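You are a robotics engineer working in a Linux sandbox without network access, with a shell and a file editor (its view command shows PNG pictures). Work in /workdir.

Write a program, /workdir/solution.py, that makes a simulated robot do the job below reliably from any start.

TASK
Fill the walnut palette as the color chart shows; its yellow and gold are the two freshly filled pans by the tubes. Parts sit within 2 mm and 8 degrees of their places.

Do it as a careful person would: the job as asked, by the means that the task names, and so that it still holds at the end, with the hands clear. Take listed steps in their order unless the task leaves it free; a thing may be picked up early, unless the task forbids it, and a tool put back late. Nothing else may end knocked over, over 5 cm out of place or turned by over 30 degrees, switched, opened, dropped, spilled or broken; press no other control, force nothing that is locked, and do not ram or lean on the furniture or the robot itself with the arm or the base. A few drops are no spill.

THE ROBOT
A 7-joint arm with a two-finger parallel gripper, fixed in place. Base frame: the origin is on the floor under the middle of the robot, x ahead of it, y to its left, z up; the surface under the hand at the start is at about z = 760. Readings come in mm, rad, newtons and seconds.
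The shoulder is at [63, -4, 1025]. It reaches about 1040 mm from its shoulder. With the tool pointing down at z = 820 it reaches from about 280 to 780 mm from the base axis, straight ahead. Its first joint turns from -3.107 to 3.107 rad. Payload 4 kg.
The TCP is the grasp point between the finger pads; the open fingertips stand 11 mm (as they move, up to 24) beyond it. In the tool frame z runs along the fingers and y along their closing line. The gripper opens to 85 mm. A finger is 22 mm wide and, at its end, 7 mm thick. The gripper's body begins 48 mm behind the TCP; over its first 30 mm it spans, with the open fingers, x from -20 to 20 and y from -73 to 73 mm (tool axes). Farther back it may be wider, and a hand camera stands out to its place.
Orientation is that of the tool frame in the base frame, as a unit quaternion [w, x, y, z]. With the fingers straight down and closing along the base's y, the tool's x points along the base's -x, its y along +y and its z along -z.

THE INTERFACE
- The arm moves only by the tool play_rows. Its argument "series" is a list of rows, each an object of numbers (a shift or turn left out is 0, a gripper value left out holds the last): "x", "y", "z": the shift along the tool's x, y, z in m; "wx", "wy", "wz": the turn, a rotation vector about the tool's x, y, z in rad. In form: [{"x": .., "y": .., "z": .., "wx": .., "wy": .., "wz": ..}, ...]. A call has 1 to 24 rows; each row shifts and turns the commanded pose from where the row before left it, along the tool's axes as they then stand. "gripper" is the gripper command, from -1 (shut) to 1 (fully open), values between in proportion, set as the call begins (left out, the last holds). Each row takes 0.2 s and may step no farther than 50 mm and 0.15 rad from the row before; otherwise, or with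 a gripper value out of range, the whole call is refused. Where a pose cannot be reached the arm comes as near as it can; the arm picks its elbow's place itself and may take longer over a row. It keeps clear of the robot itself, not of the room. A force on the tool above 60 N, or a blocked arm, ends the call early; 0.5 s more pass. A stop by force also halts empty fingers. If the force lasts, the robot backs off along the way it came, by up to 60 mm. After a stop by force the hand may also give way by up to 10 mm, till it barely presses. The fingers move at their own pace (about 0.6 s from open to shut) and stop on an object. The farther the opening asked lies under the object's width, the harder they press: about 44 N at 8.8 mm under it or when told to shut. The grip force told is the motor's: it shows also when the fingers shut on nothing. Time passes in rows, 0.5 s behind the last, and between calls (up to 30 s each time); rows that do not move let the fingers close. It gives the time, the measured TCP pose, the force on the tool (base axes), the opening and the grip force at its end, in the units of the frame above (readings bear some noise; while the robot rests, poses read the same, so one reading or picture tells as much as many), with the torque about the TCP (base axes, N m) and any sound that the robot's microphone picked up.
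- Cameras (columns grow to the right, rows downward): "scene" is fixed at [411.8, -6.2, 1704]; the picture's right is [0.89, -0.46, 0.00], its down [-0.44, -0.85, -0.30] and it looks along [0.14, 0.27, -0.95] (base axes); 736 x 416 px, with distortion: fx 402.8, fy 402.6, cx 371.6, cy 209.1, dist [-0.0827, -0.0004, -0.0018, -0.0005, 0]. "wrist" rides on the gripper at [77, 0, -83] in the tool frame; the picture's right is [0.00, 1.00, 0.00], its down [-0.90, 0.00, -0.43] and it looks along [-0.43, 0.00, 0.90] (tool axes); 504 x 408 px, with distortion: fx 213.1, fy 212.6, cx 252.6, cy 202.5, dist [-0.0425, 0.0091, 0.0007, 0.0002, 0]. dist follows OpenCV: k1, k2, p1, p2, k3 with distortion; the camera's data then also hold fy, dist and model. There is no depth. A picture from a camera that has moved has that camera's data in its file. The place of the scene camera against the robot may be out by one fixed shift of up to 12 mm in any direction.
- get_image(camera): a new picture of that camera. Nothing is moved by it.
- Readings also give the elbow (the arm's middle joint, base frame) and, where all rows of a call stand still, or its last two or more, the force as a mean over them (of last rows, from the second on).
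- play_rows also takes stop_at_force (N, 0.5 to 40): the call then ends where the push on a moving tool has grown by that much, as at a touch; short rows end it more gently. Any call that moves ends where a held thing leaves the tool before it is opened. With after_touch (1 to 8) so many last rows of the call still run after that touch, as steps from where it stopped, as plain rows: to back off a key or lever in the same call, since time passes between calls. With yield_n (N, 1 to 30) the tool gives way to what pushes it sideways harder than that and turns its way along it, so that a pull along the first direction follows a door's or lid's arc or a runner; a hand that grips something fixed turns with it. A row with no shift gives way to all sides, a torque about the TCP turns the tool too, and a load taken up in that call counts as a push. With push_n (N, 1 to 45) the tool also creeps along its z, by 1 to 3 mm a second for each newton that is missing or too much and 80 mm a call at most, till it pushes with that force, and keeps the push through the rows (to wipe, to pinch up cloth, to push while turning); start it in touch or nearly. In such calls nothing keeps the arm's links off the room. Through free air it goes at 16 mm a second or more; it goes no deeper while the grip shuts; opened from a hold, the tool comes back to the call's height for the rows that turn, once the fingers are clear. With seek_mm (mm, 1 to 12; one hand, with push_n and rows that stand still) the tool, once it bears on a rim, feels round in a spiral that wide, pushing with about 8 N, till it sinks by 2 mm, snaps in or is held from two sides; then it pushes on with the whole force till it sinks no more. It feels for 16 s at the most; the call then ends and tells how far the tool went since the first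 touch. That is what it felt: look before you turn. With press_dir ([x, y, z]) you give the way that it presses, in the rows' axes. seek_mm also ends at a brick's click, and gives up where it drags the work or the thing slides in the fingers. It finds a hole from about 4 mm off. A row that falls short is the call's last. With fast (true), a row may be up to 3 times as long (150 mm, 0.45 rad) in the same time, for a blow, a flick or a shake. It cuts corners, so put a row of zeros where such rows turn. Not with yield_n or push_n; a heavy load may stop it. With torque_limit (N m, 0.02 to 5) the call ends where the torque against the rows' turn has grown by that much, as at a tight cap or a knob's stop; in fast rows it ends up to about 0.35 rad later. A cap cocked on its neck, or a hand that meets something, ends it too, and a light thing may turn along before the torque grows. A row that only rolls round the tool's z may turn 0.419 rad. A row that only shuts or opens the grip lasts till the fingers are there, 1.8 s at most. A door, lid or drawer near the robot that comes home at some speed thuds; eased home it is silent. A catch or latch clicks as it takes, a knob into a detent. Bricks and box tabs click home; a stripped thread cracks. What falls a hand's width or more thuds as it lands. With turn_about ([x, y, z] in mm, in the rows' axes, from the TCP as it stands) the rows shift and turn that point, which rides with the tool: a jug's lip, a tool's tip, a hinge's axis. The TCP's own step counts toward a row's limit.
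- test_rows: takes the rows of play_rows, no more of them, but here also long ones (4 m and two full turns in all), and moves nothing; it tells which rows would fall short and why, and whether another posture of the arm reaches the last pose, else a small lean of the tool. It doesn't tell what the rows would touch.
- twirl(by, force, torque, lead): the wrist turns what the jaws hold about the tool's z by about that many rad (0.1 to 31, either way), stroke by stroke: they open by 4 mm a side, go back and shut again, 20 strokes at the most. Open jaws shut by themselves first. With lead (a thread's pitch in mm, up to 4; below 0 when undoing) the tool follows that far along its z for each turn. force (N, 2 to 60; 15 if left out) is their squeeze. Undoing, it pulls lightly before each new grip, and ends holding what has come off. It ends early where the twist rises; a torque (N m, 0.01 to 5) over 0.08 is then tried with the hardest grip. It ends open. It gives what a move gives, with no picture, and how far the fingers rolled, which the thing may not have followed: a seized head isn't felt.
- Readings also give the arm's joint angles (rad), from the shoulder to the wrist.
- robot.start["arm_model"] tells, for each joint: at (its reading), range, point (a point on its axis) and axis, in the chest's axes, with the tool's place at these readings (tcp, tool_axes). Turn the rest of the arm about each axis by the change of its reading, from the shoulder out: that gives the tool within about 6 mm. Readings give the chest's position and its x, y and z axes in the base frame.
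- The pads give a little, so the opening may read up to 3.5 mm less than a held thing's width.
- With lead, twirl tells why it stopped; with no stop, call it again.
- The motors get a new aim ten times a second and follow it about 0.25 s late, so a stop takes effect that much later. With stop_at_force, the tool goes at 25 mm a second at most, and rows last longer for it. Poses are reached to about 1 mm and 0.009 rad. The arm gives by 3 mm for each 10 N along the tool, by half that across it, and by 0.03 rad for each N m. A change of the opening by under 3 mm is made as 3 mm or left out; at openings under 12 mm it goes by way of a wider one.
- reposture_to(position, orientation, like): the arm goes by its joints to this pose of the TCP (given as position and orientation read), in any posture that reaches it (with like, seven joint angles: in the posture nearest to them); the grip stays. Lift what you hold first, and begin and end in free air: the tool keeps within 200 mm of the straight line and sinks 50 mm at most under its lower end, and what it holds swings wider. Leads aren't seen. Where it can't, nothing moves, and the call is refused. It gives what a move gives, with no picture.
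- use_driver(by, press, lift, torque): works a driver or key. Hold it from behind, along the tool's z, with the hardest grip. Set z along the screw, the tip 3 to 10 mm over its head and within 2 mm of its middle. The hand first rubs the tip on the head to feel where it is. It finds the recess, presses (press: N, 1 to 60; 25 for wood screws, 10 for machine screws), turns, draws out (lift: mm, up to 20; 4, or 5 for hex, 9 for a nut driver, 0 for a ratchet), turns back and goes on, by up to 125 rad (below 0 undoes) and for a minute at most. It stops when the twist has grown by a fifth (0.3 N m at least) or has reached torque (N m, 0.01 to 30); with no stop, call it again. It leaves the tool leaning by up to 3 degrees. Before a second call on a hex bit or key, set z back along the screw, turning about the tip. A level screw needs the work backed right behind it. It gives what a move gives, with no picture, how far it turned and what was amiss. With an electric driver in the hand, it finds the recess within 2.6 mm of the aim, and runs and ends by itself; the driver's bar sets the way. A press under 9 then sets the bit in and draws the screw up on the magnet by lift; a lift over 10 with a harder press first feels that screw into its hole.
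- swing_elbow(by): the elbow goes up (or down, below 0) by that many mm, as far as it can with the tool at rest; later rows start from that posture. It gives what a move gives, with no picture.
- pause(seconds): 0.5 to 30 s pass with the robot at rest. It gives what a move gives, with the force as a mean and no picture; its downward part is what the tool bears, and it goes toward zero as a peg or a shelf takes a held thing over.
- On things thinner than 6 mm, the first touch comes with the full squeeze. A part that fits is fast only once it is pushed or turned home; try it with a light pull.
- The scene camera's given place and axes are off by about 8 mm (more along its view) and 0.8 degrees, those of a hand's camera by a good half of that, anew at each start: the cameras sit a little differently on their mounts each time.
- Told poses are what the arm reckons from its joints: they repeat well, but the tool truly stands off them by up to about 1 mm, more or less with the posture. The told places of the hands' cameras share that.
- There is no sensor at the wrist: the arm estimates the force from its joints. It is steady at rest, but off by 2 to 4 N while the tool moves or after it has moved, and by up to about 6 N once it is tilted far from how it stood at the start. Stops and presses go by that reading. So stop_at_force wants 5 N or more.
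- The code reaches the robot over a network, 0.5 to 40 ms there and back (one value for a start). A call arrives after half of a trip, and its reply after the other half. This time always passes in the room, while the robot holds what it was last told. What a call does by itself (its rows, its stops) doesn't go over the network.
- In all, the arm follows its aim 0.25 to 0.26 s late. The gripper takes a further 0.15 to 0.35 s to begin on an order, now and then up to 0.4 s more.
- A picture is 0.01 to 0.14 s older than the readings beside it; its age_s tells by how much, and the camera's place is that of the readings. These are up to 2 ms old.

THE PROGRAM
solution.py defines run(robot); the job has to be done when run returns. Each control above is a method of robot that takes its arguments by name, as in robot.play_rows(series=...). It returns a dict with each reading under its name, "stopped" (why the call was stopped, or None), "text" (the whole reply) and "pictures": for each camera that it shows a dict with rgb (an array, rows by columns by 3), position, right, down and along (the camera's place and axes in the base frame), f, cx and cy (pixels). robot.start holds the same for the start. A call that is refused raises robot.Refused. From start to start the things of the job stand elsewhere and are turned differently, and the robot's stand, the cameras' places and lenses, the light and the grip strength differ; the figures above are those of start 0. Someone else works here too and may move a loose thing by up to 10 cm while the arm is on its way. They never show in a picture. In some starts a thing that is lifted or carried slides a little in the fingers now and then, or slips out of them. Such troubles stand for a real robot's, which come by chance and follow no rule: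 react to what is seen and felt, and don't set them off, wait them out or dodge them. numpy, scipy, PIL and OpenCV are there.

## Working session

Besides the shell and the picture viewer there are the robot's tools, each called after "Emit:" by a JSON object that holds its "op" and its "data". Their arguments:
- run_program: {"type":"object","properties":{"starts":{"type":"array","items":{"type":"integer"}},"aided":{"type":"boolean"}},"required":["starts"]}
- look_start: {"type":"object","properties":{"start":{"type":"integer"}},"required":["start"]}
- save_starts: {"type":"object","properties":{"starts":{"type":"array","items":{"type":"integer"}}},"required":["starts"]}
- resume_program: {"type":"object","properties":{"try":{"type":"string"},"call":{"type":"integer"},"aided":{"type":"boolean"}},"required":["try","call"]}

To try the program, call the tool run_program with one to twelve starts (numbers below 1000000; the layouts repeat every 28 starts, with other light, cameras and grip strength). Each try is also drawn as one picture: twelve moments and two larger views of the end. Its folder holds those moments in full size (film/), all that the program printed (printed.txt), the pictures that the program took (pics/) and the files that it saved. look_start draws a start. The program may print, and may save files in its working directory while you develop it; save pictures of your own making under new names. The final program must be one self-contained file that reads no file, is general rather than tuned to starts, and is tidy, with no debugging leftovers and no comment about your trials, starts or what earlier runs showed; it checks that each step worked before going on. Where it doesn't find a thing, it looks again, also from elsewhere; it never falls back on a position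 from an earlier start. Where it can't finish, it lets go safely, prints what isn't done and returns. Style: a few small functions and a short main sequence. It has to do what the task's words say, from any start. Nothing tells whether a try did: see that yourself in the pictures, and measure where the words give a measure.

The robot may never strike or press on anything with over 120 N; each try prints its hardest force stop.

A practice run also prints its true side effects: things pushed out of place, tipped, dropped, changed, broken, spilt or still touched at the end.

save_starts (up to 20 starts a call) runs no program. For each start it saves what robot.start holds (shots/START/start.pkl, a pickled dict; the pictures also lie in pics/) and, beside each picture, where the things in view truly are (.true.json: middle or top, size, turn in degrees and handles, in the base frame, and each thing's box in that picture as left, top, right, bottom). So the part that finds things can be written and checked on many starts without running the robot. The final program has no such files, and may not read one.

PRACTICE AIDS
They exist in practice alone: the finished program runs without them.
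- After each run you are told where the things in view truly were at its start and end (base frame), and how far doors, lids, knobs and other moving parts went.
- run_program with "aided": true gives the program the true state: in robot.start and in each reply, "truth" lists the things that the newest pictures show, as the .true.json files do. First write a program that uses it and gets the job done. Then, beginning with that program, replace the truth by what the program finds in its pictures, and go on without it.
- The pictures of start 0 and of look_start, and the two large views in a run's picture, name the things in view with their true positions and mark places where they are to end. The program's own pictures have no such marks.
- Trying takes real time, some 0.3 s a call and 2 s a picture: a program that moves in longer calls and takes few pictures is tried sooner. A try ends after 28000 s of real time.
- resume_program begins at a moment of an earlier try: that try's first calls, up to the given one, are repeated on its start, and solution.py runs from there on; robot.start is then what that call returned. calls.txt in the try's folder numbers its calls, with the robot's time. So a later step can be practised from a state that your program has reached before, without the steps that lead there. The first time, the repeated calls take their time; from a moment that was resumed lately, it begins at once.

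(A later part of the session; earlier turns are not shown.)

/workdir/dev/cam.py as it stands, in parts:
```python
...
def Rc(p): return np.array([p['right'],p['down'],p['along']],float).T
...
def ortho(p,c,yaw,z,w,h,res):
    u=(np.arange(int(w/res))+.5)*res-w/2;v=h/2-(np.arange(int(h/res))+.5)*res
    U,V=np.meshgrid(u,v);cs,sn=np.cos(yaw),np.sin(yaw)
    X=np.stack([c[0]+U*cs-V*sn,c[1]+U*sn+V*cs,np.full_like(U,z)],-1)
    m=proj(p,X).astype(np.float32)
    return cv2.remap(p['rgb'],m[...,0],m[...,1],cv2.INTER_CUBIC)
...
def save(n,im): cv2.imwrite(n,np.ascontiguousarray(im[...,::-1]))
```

View /tmp/a.png

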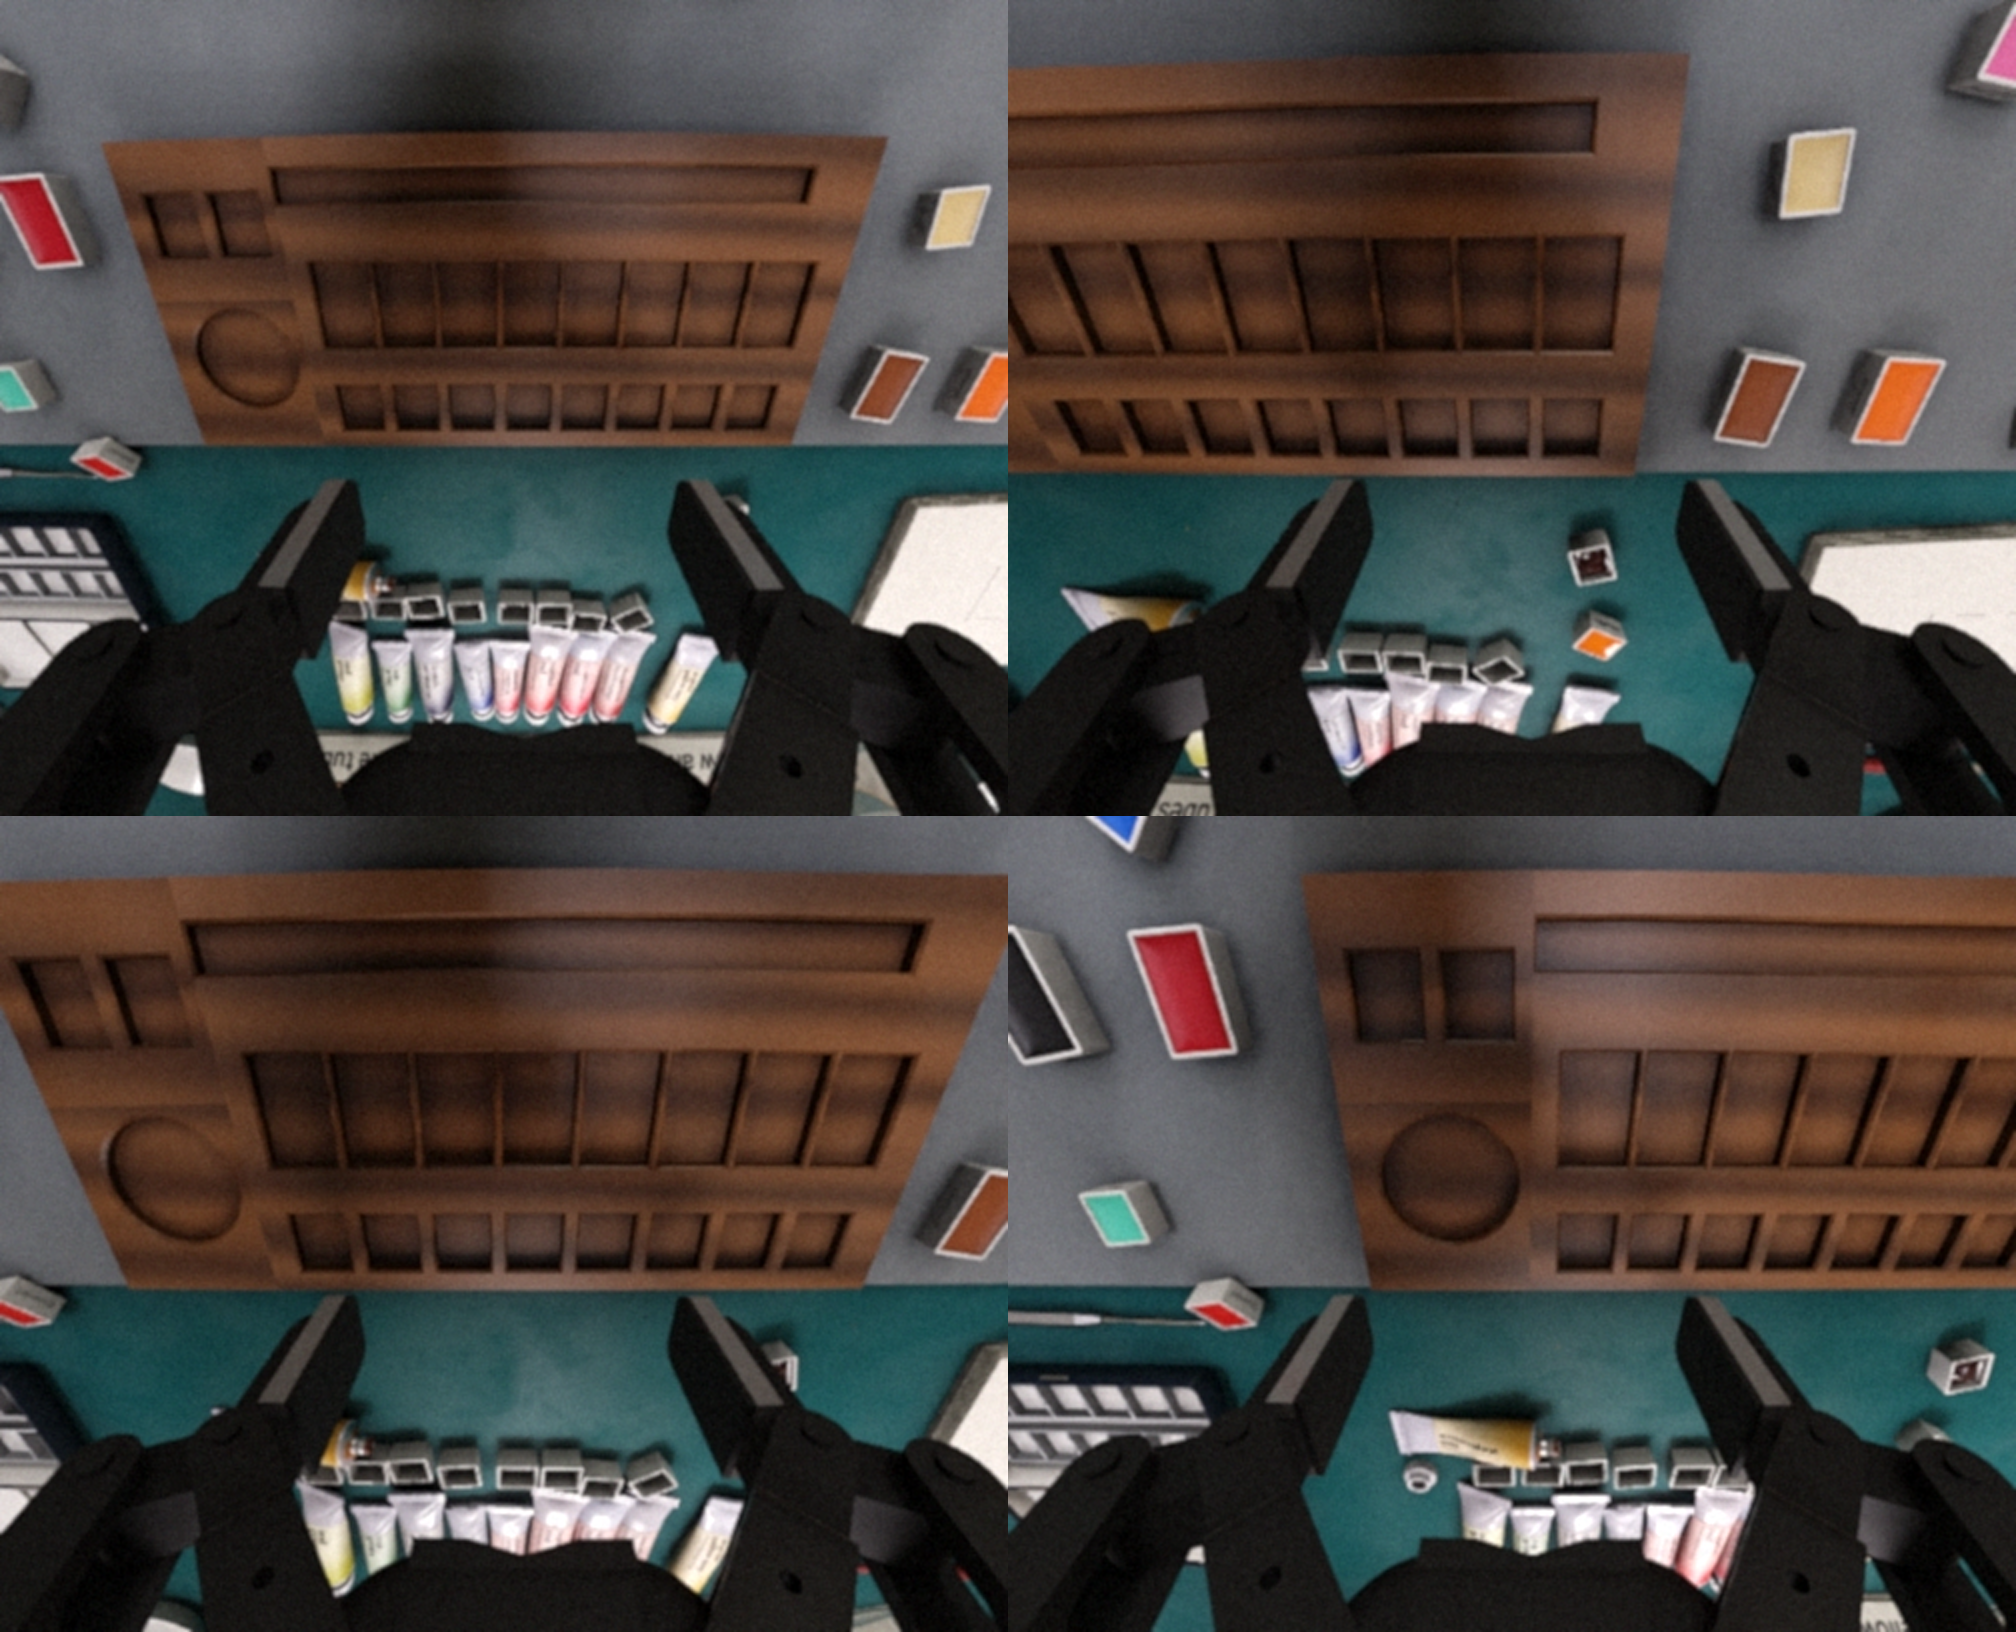

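View /tmp/b.png

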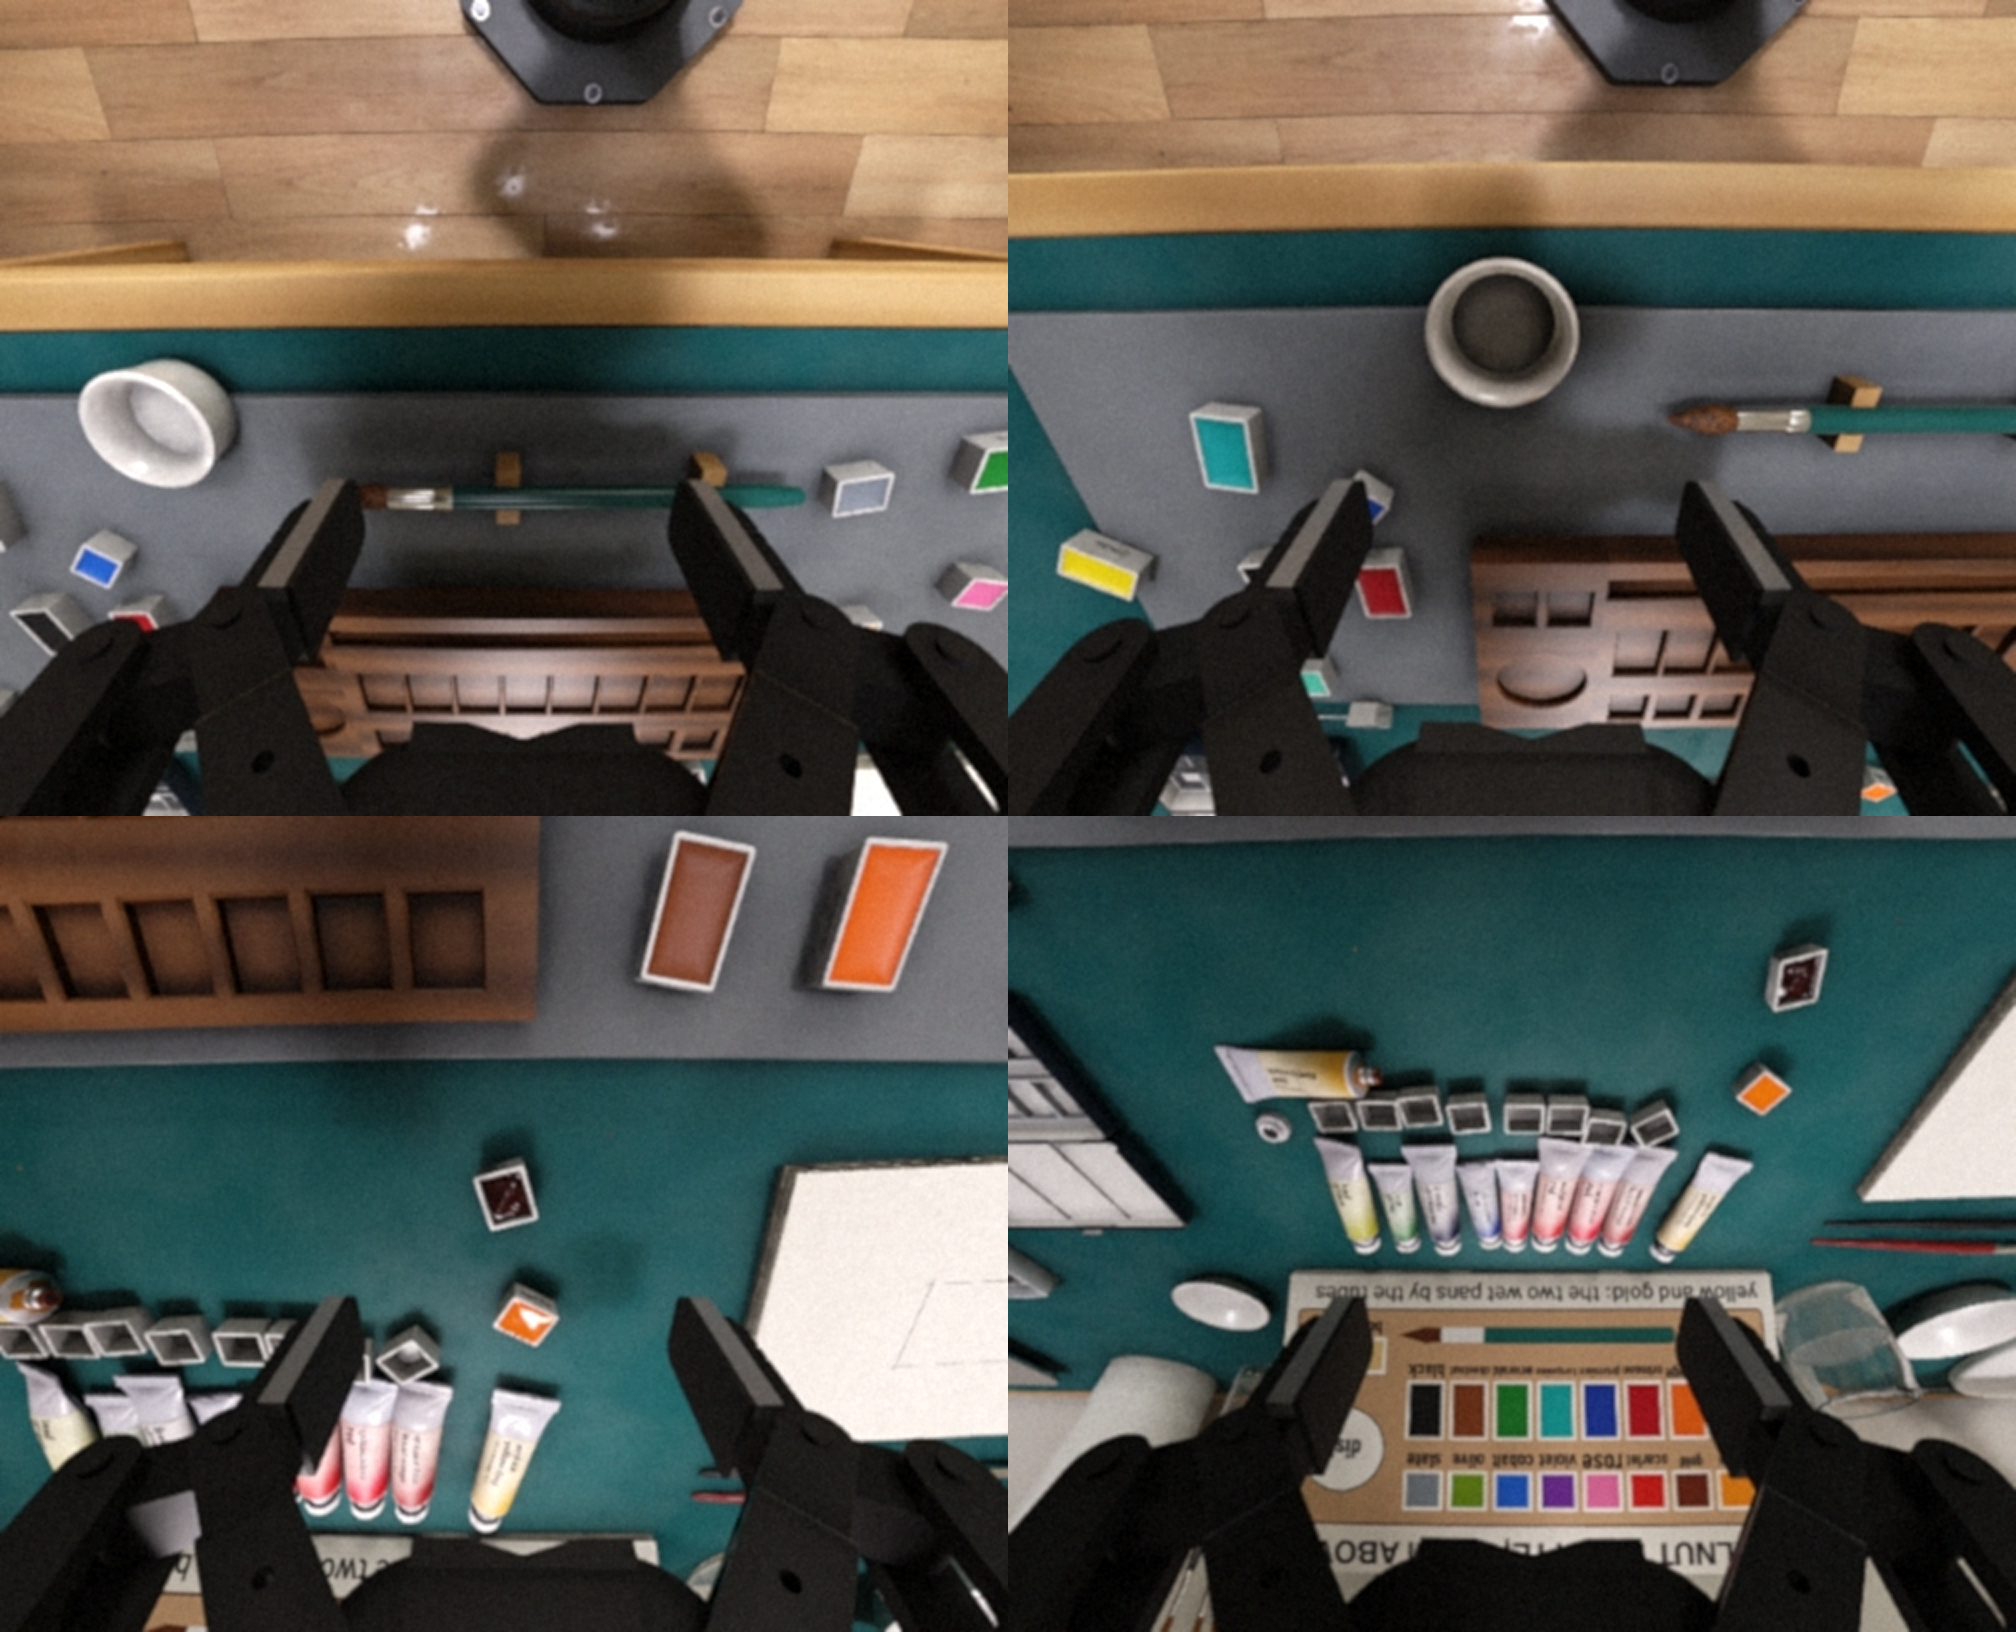

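```bash
cd /workdir; cat > dev/mv.py <<'EOF'
import numpy as np, pickle, time
from scipy.spatial.transform import Rotation as Rot
Z=np.array([0,0,1.])
def rot_of(r):
    w,x,y,z=r['orientation'];return Rot.from_quat([x,y,z,w])
def down(yaw,pitch=0.,roll=0.):
    R=Rot.from_matrix(np.array([[np.cos(yaw),np.sin(yaw),0],[np.sin(yaw),-np.cos(yaw),0],[0,0,-1.]]).T)
    return R*Rot.from_rotvec([roll,pitch,0])
class A:
    def __init__(s,robot):
        s.r=robot;s.last=robot.start;s.p=np.array(s.last['position'],float);s.R=rot_of(s.last);s.log=[]
    def show(s,tag):
        l=s.last
        print(tag,np.round(s.p,1),'err',np.round(np.array(l['position'])-s.p,2),np.round(np.degrees((rot_of(l)*s.R.inv()).as_rotvec()),2),l['stopped'],l['wrist_force'],l['gripper_width'],l['gripper_force'],l['t'],l['joint angles'])
    def go(s,p,R=None,step=45.,hold=0,**kw):
        R=s.R if R is None else R;p=np.array(p,float)
        rv=(s.R.inv()*R).as_rotvec()
        n=max(1,int(np.ceil(np.linalg.norm(p-s.p)/step)),int(np.ceil(np.linalg.norm(rv)/.14)))
        rows=[];Rk=s.R
        for k in range(n):
            d=Rk.inv().apply((p-s.p)/n)/1000
            rows.append(dict(x=d[0],y=d[1],z=d[2],wx=rv[0]/n,wy=rv[1]/n,wz=rv[2]/n));Rk=Rk*Rot.from_rotvec(rv/n)
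        rows=[{k:float(v) for k,v in r.items()} for r in rows]+[dict(x=0.)]*hold
        for k in range(0,len(rows),24):
            s.last=s.r.play_rows(series=rows[k:k+24],**kw)
        s.p=p;s.R=R
        s.show('go')
        return s.last
    def sync(s): s.p=np.array(s.last['position'],float)
    def pause(s,t=.5):
        s.last=s.r.pause(seconds=t);s.show('pause')
    def pic(s,cam='wrist'):
        r=s.r.get_image(camera=cam)
        d={k:v for k,v in r.items() if k!='pictures'};d['pic']=dict(r['pictures'][cam]);d['last']={k:v for k,v in s.last.items() if k!='pictures'}
        s.log.append(d);return r
    def dump(s): pickle.dump(s.log,open('log.pkl','wb'))
EOF
cat dev/mv.py > solution.py; cat >> solution.py <<'EOF'
def run(robot):
    a=A(robot)
    c=np.array([515.7,313.7,0]);th=np.radians(-45);u=np.array([np.cos(th),np.sin(th),0]);v=np.array([-u[1],u[0],0])
    yaw=th-np.pi/2
    def view(t,yw,h,pitch=0.,back=30):
        R=down(yw,pitch);cam=t+Z*(780+h)+back*np.array([np.cos(yw),np.sin(yw),0])
        a.go(cam-R.apply([77,0,-83]),R,hold=2);a.pic()
    view(c,yaw,200);a.pause();a.pause(2);a.pic()
    view(c,yaw,130,0,0)
    view(c+u*70,yaw,115,0,-5)
    view(c-u*70,yaw,115,0,-5)
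    view(c,yaw-np.pi/2,200,0,0)
    view(c-u*50,yaw-np.pi/2,125,0,0)
    view(c+u*70,yaw-np.pi/2,125,0,0)
    view(c,yaw-np.pi,130,0,0)
    view(c+u*70,yaw-np.pi,115,0,-5)
    view(c-u*70,yaw-np.pi,115,0,-5)
    view(c,yaw-np.pi,160,0.35,-40)
    view(c,yaw-np.pi,150,-0.3,50)
    view(c,yaw-1.5*np.pi,200,0,0)
    view(c-u*70,yaw-1.5*np.pi,125,0,0)
    view(c+u*50,yaw-1.5*np.pi,125,0,0)
    a.go(np.array([620,480,860.]),a.R)
    a.go(np.array([680,420,860.]),a.R)
    a.go(np.array([720,130,860.]),a.R);a.go(np.array([720,20,860.]),a.R)
    for g in (1,.5,0,-0.2,-0.4,-0.5,-0.6,-.8,-1):
        a.go(a.p,gripper=g);a.pic()
    a.go(c+Z*860)
    a.go(c+Z*815+u*100+v*-10)
    r=a.go(a.p-Z*20,step=2,stop_at_force=5);print(r['text']);a.pause();a.pause();a.sync()
    a.go(a.p+Z*20);a.pause()
    a.go(c+Z*815-v*100+u*110)
    r=a.go(a.p-Z*35,step=2,stop_at_force=5);print(r['text']);a.pause();a.sync()
    a.go(a.p+Z*40);a.pause()
    a.pic('scene')
    a.dump()
EOF
```

```text
(no output)
```

Emit:
{"op": "run_program", "data": {"starts": [0]}}

```text
start 0: the program ran to its end; ended at 68 s after 68 calls; force stops 0; side effects: none; picture: runs/005_start0/film.png
truly, at the start (base frame, mm): arylide yellow deep half pan middle [545.0, 505.0, 765.0], turned 105.0 degrees; quinacridone gold half pan middle [515.0, 466.0, 765.0], turned 61.0 degrees; scarlet half pan middle [700.0, 229.0, 769.0], turned -119.0 degrees; rose half pan middle [335.0, 410.0, 771.0], turned 125.0 degrees; violet half pan middle [742.0, 139.0, 771.0], turned 20.0 degrees; cobalt half pan middle [583.0, 141.0, 771.0], turned 5.0 degrees; olive half pan middle [360.0, 530.0, 771.0], turned 64.0 degrees; slate half pan middle [348.0, 323.0, 771.0], turned 146.0 degrees; lemon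 whole pan middle [689.0, 84.0, 771.0], turned -77.0 degrees; orange whole pan middle [398.0, 476.0, 771.0], turned 42.0 degrees; crimson whole pan middle [611.0, 173.0, 771.0], turned 48.0 degrees; prussian whole pan middle [307.0, 474.0, 771.0], turned 38.0 degrees; turquoise whole pan middle [596.0, 94.0, 771.0], turned 37.0 degrees; emerald whole pan middle [303.0, 352.0, 771.0], turned -37.0 degrees; chestnut whole pan middle [430.0, 444.0, 771.0], turned 36.0 degrees; black whole pan middle [643.0, 141.0, 771.0], turned 54.0 degrees
truly, at the end (base frame, mm): arylide yellow deep half pan middle [545.0, 505.0, 765.0], turned 105.0 degrees; quinacridone gold half pan middle [515.0, 466.0, 765.0], turned 61.0 degrees; scarlet half pan middle [700.0, 229.0, 769.0], turned -119.0 degrees; violet half pan middle [742.0, 139.0, 771.0], turned 20.0 degrees; cobalt half pan middle [583.0, 141.0, 771.0], turned 5.0 degrees; olive half pan middle [360.0, 530.0, 771.0], turned 64.0 degrees; lemon whole pan middle [689.0, 84.0, 771.0], turned -77.0 degrees; orange whole pan middle [398.0, 476.0, 771.0], turned 42.0 degrees; crimson whole pan middle [611.0, 173.0, 771.0], turned 48.0 degrees; prussian whole pan middle [307.0, 474.0, 771.0], turned 38.0 degrees; turquoise whole pan middle [596.0, 94.0, 771.0], turned 37.0 degrees; chestnut whole pan middle [430.0, 444.0, 771.0], turned 36.0 degrees; black whole pan middle [643.0, 141.0, 771.0], turned 54.0 degrees; mint half pan middle [688.0, 186.0, 771.0], turned 50.0 degrees; porcelain well dish middle [498.0, 132.0, 775.0], turned -62.0 degrees; pocket brush middle [423.0, 247.0, 777.0], turned 45.0 degrees
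501, -0.429, 0.909, -0.937]
elbow: [291.2, 208.2, 1308.1]
joints allow a turn about the tool's z of: [2.618, -5.061]
chest position: [-0.0, -0.1, 1024.6]
chest axes: [[1.0, 0.0, 0.0], [0.0, 1.0, 0.0], [0.0, 0.0, 1.0]]
stopped in row 4: the force on the tool changed by as much as was asked; the commanded pose now lies on the row's line, as far along as the tool got
pause [579.3 235.9 795. ] err [-41.24  17.38  10.9 ] [ 0.19 -0.45 -0.03] None [-0.2, 0.9, 0.4] 0.0 35.4 57.8 [0.752, 0.824, 0.464, 1.501, -0.429, 0.908, -0.937]
pause [579.3 235.9 795. ] err [-41.24  17.38  10.9 ] [ 0.19 -0.45 -0.03] None [-0.2, 1.0, 0.4] 0.0 35.7 58.8 [0.752, 0.824, 0.464, 1.501, -0.429, 0.908, -0.937]
go [538.1 253.3 825.9] err [-0.8 -0.1 -0.4] [ 0.25 -0.6  -0.03] None [1.1, -0.7, 0.3] 0.0 35.7 59.6 [0.759, 0.792, 0.475, 1.492, -0.414, 0.948, -0.949]
pause [538.1 253.3 825.9] err [-0.6  0.2 -0.2] [ 0.19 -0.45 -0.03] None [0.4, -0.6, 0.2] 0.0 35.9 60.6 [0.759, 0.794, 0.475, 1.489, -0.414, 0.949, -0.951]
go [522.8 165.2 815. ] err [-0.47 -0.81 -0.4 ] [ 0.4  -0.54 -0.03] None [0.4, 0.4, 1.1] 0.0 35.1 61.7 [0.623, 0.719, 0.45, 1.693, -0.412, 0.813, -0.77]
go [522.8 165.2 780. ] err [-0.27  0.39  9.9 ] [ 0.19 -0.45 -0.03] stopped in row 15: the force on the tool changed by as much as was asked; the commanded pose now lies on the row's line, as far along as the tool got [-0.5, -0.5, 1.0] 0.0 35.4 65.2 [0.611, 0.763, 0.429, 1.703, -0.433, 0.761, -0.757]
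t: 65.2
position: [522.5, 165.6, 789.9]
orientation: [-0.003, 0.924, -0.383, 0.003]
wrist_force: [-0.5, -0.5, 1.0]
torque: [0.08, -0.14, -0.1]
gripper_width: 0.0
gripper_force: 35.4
joint angles: [0.611, 0.763, 0.429, 1.703, -0.433, 0.761, -0.757]
elbow: [303.0, 163.1, 1327.0]
joints allow a turn about the tool's z of: [2.793, -5.061]
chest position: [-0.0, -0.1, 1024.6]
chest axes: [[1.0, 0.0, 0.0], [0.0, 1.0, 0.0], [0.0, 0.0, 1.0]]
stopped in row 15: the force on the tool changed by as much as was asked; the commanded pose now lies on the row's line, as far along as the tool got
pause [522.8 165.2 780. ] err [-0.27  0.39  9.9 ] [ 0.19 -0.45 -0.03] None [-0.7, -0.6, 0.7] 0.0 35.1 66.3 [0.613, 0.763, 0.429, 1.703, -0.433, 0.759, -0.757]
go [522.5 165.6 829.9] err [-0.6 -1.1 -0.1] [ 0.25 -0.6   0.08] None [0.4, 0.4, 0.5] 0.0 35.6 67.0 [0.632, 0.693, 0.463, 1.681, -0.391, 0.846, -0.787]
pause [522.5 165.6 829.9] err [-0.6 -0.9  0. ] [ 0.19 -0.45 -0.03] None [0.2, 0.0, 0.4] 0.0 35.6 68.0 [0.632, 0.695, 0.463, 1.679, -0.391, 0.85, -0.789]
```

```bash
cd /workdir; grep -E "^(go|pause|stopped)" runs/005_start0/printed.txt | cut -c1-230; ls runs/005_start0
```

```text
go [548.9 346.9 897. ] err [ 0.17 -0.03  0.  ] [-0.26  0.02  0.03] None [-0.7, 0.2, -0.4] 85.1 0.1 2.2 [0.387, 0.873, -0.515, 1.094, 0.408, 1.272, 3.061]
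pause [548.9 346.9 897. ] err [ 0.07 -0.03  0.1 ] [-0.26  0.02  0.03] None [-0.7, 0.0, -0.3] 85.1 0.1 3.3 [0.389, 0.873, -0.515, 1.094, 0.408, 1.272, 3.061]
pause [548.9 346.9 897. ] err [ 0.07 -0.03  0.  ] [-0.26  0.02  0.03] None [-0.7, 0.2, -0.4] 85.1 0.1 5.8 [0.389, 0.873, -0.515, 1.094, 0.408, 1.272, 3.061]
go [570.1 368.1 827. ] err [ 0.75 -0.15 -0.3 ] [ 0.04 -0.11 -0.08] None [1.3, 0.1, -0.6] 85.1 0.0 7.2 [0.398, 1.026, -0.557, 1.033, 0.508, 1.203, 3.021]
go [623.2 322.2 812. ] err [ 0.22  0.21 -0.4 ] [ 0.04 -0.11  0.03] None [-1.3, -0.2, -0.7] 85.1 0.1 8.6 [0.251, 1.141, -0.766, 0.93, 0.716, 1.288, 3.06]
go [524.2 421.2 812. ] err [ 0.11 -0.58 -0.1 ] [-0.06 -0.15 -0.08] None [-0.1, 0.9, -1.4] 85.1 0.1 10.3 [0.436, 1.089, -0.752, 1.058, 0.702, 1.225, 2.805]
go [570.1 259.3 897. ] err [ 0.55 -0.35  0.2 ] [0.26 0.02 0.08] None [-0.5, 0.0, 0.5] 85.1 0.1 13.7 [0.227, 0.799, -0.478, 1.23, 0.36, 1.194, 1.648]
go [534.8 294.6 822. ] err [-0.09  0.29 -0.2 ] [-0.04 -0.11  0.23] None [-0.4, 0.8, -0.3] 85.1 0.0 15.3 [0.316, 0.86, -0.443, 1.379, 0.401, 0.991, 1.513]
go [619.6 209.8 822. ] err [ 0.26 -0.56 -0.1 ] [0.   0.   0.23] None [-1.2, -0.5, -0.1] 85.1 0.0 16.9 [0.141, 0.941, -0.452, 1.201, 0.41, 1.087, 1.738]
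go [461.3 259.3 827. ] err [ 0.75 -0.05  0.2 ] [ 0.04 -0.11  0.03] None [-0.8, 0.8, -0.3] 85.1 0.0 20.2 [0.532, 0.654, -0.058, 1.703, 0.052, 0.784, 0.173]
go [507.2 206.2 812. ] err [ 0.49 -0.52  0.  ] [0.   0.   0.03] None [-0.8, -0.1, 1.2] 85.1 0.0 21.6 [0.387, 0.707, -0.065, 1.658, 0.058, 0.778, 0.307]
go [408.2 305.2 812. ] err [ 0.18 -0.21 -0.4 ] [0.   0.   0.03] None [-0.8, -1.9, -0.3] 85.1 0.1 23.4 [0.681, 0.658, -0.054, 1.768, 0.049, 0.717, 0.026]
go [456.4 254.4 835.6] err [-0.49  0.21  0.17] [ 0.04 -0.24 -0.13] None [0.5, 3.4, 0.7] 85.1 0.0 24.9 [0.368, 0.513, -0.188, 2.084, 0.017, 0.211, 0.251]
go [481.7 279.7 873.5] err [ 0.5  -0.3   0.24] [ 0.   -0.02 -0.17] None [-2.5, -0.5, -2.3] 85.1 0.1 27.2 [0.586, 0.841, -0.052, 1.182, 0.086, 1.419, 0.129]
go [461.3 368.1 897. ] err [0.25 0.35 0.2 ] [-0.04 -0.11 -0.18] None [-0.3, 0.0, 0.2] 85.1 0.0 30.6 [0.916, 0.689, 0.312, 1.377, -0.22, 1.107, -1.361]
go [411.8 417.6 822. ] err [ 0.14  0.26 -0.7 ] [-0.11  0.04 -0.13] None [0.4, 0.3, -0.6] 85.1 0.0 32.1 [1.044, 0.796, 0.309, 1.449, -0.272, 0.941, -1.449]
go [496.6 332.8 822. ] err [ 0.19  0.21 -0.5 ] [-0.11  0.04 -0.13] None [-2.7, 0.7, -0.2] 85.1 0.1 33.7 [0.817, 0.799, 0.298, 1.436, -0.264, 0.948, -1.236]
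go [620. 480. 860.] err [ -9.8 -12.   -3.8] [ 0.06 -0.15 -0.03] None [-0.2, 0.3, 0.1] 85.1 0.1 36.3 [0.71, 1.358, 0.332, 0.037, -0.326, 1.747, -1.484]
go [680. 420. 860.] err [-41.9  16.7  -4.5] [ 0.14 -0.55 -0.03] None [0.0, 0.7, -0.8] 85.1 0.0 38.8 [0.654, 1.36, 0.461, 0.03, -0.454, 1.745, -1.426]
go [720. 130. 860.] err [-42.4  17.   -5. ] [ 0.55 -0.47  0.08] None [-2.5, 2.2, -0.2] 85.1 0.0 41.3 [0.424, 0.955, 0.471, 1.016, -0.41, 1.243, -0.787]
go [720.  20. 860.] err [-42.5  17.2  -6. ] [ 0.4  -0.54  0.08] None [-0.7, -0.8, -1.9] 85.1 0.1 42.5 [0.271, 0.92, 0.485, 1.105, -0.419, 1.199, -0.59]
go [720.  20. 860.] err [-42.5  17.   -6.2] [ 0.19 -0.45 -0.03] None [-0.9, -1.0, -1.1] 85.1 0.0 43.2 [0.274, 0.92, 0.487, 1.103, -0.415, 1.199, -0.593]
go [720.  20. 860.] err [-42.5  17.   -6.2] [ 0.19 -0.45 -0.03] None [-1.0, -1.2, -1.0] 64.3 0.0 44.4 [0.274, 0.92, 0.487, 1.103, -0.415, 1.199, -0.593]
go [720.  20. 860.] err [-42.5  17.   -6.2] [ 0.19 -0.45 -0.03] None [-0.8, -1.3, -0.9] 42.2 0.1 45.5 [0.274, 0.92, 0.487, 1.103, -0.415, 1.199, -0.593]
go [720.  20. 860.] err [-42.5  17.   -6.2] [ 0.19 -0.45 -0.03] None [-1.0, -1.1, -1.1] 34.6 0.0 46.7 [0.274, 0.92, 0.487, 1.103, -0.415, 1.199, -0.593]
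go [720.  20. 860.] err [-42.5  17.   -6.2] [ 0.19 -0.45 -0.03] None [-0.9, -1.0, -1.2] 25.3 0.0 47.7 [0.274, 0.92, 0.487, 1.103, -0.415, 1.199, -0.593]
go [720.  20. 860.] err [-42.5  17.   -6.2] [ 0.19 -0.45 -0.03] None [-0.9, -1.1, -1.1] 21.1 0.0 49.0 [0.274, 0.92, 0.487, 1.103, -0.415, 1.199, -0.593]
go [720.  20. 860.] err [-42.5  17.   -6.2] [ 0.19 -0.45 -0.03] None [-1.0, -1.0, -1.3] 17.3 0.1 49.9 [0.274, 0.92, 0.487, 1.103, -0.415, 1.199, -0.593]
go [720.  20. 860.] err [-42.5  17.   -6.2] [ 0.19 -0.45 -0.03] None [-0.8, -0.9, -1.1] 8.3 0.1 51.1 [0.274, 0.92, 0.487, 1.103, -0.415, 1.199, -0.593]
go [720.  20. 860.] err [-42.5  17.   -6.2] [ 0.19 -0.45 -0.03] None [-1.0, -1.1, -1.0] 0.0 35.4 52.1 [0.274, 0.92, 0.487, 1.103, -0.415, 1.199, -0.593]
go [515.7 313.7 860. ] err [-42.4  16.8  -6.3] [-0.05 -0.72 -0.03] None [-1.3, 0.5, -0.9] 0.0 35.4 54.2 [0.976, 0.737, 0.513, 1.508, -0.398, 0.991, -1.145]
go [579.3 235.9 815. ] err [-41.74  17.68  -6.  ] [ 0.34 -0.39  0.08] None [-0.1, 0.9, -0.4] 0.0 35.3 55.4 [0.752, 0.82, 0.464, 1.499, -0.429, 0.916, -0.937]
go [579.3 235.9 795. ] err [-41.24  17.28  10.9 ] [ 0.19 -0.45 -0.03] stopped in row 4: the force on the tool changed by as much as was asked; the commanded pose now lies on the row's line, as far along as the tool got [-0.3, 1.0,
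stopped in row 4: the force on the tool changed by as much as was asked; the commanded pose now lies on the row's line, as far along as the tool got
pause [579.3 235.9 795. ] err [-41.24  17.38  10.9 ] [ 0.19 -0.45 -0.03] None [-0.2, 0.9, 0.4] 0.0 35.4 57.8 [0.752, 0.824, 0.464, 1.501, -0.429, 0.908, -0.937]
pause [579.3 235.9 795. ] err [-41.24  17.38  10.9 ] [ 0.19 -0.45 -0.03] None [-0.2, 1.0, 0.4] 0.0 35.7 58.8 [0.752, 0.824, 0.464, 1.501, -0.429, 0.908, -0.937]
go [538.1 253.3 825.9] err [-0.8 -0.1 -0.4] [ 0.25 -0.6  -0.03] None [1.1, -0.7, 0.3] 0.0 35.7 59.6 [0.759, 0.792, 0.475, 1.492, -0.414, 0.948, -0.949]
pause [538.1 253.3 825.9] err [-0.6  0.2 -0.2] [ 0.19 -0.45 -0.03] None [0.4, -0.6, 0.2] 0.0 35.9 60.6 [0.759, 0.794, 0.475, 1.489, -0.414, 0.949, -0.951]
go [522.8 165.2 815. ] err [-0.47 -0.81 -0.4 ] [ 0.4  -0.54 -0.03] None [0.4, 0.4, 1.1] 0.0 35.1 61.7 [0.623, 0.719, 0.45, 1.693, -0.412, 0.813, -0.77]
go [522.8 165.2 780. ] err [-0.27  0.39  9.9 ] [ 0.19 -0.45 -0.03] stopped in row 15: the force on the tool changed by as much as was asked; the commanded pose now lies on the row's line, as far along as the tool got [-0.5, -0.5, 
stopped in row 15: the force on the tool changed by as much as was asked; the commanded pose now lies on the row's line, as far along as the tool got
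pause [522.8 165.2 780. ] err [-0.27  0.39  9.9 ] [ 0.19 -0.45 -0.03] None [-0.7, -0.6, 0.7] 0.0 35.1 66.3 [0.613, 0.763, 0.429, 1.703, -0.433, 0.759, -0.757]
go [522.5 165.6 829.9] err [-0.6 -1.1 -0.1] [ 0.25 -0.6   0.08] None [0.4, 0.4, 0.5] 0.0 35.6 67.0 [0.632, 0.693, 0.463, 1.681, -0.391, 0.846, -0.787]
pause [522.5 165.6 829.9] err [-0.6 -0.9  0. ] [ 0.19 -0.45 -0.03] None [0.2, 0.0, 0.4] 0.0 35.6 68.0 [0.632, 0.695, 0.463, 1.679, -0.391, 0.85, -0.789]
calls.txt
film
film.png
log.pkl
pics
printed.txt
solution.py
```

```bash
cd /workdir/dev; python3 -c "
from cam import *
L=pickle.load(open('../runs/005_start0/log.pkl','rb'))
print(len(L))
ims=[ortho(L[i]['pic'],(515.7,313.7),np.radians(-45),782,280,140,.2) for i in (2,8)]
save('/tmp/a.png',np.clip(np.vstack(ims)*1.6,0,255).astype(np.uint8))
for l in L[:3]:
    p=l['pic'];w,x,y,z=l['last']['orientation'];R=Rot.from_quat([x,y,z,w]).as_matrix()
    print(R.T@(p['position']-l['last']['position']),np.round(R.T@Rc(p),4), l.keys())
"
```

```text
26
[ 77.42384679   0.71542275 -82.44134957] [[-1.6000e-03 -9.0330e-01 -4.2900e-01]
 [ 1.0001e+00 -1.9000e-03  3.0000e-04]
 [-1.0000e-03 -4.2910e-01  9.0340e-01]] dict_keys(['stopped', 'text', 'taken', 'pic', 'last'])
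[ 77.35310204   0.78609793 -82.44179556] [[-1.800e-03 -9.033e-01 -4.291e-01]
 [ 1.000e+00 -2.200e-03  1.000e-04]
 [-9.000e-04 -4.291e-01  9.034e-01]] dict_keys(['stopped', 'text', 'taken', 'pic', 'last'])
[ 77.48968201   0.53924083 -82.04382   ] [[-1.000e-03 -9.030e-01 -4.297e-01]
 [ 9.999e-01 -1.200e-03  1.000e-04]
 [-7.000e-04 -4.297e-01  9.029e-01]] dict_keys(['stopped', 'text', 'taken', 'pic', 'last'])
```

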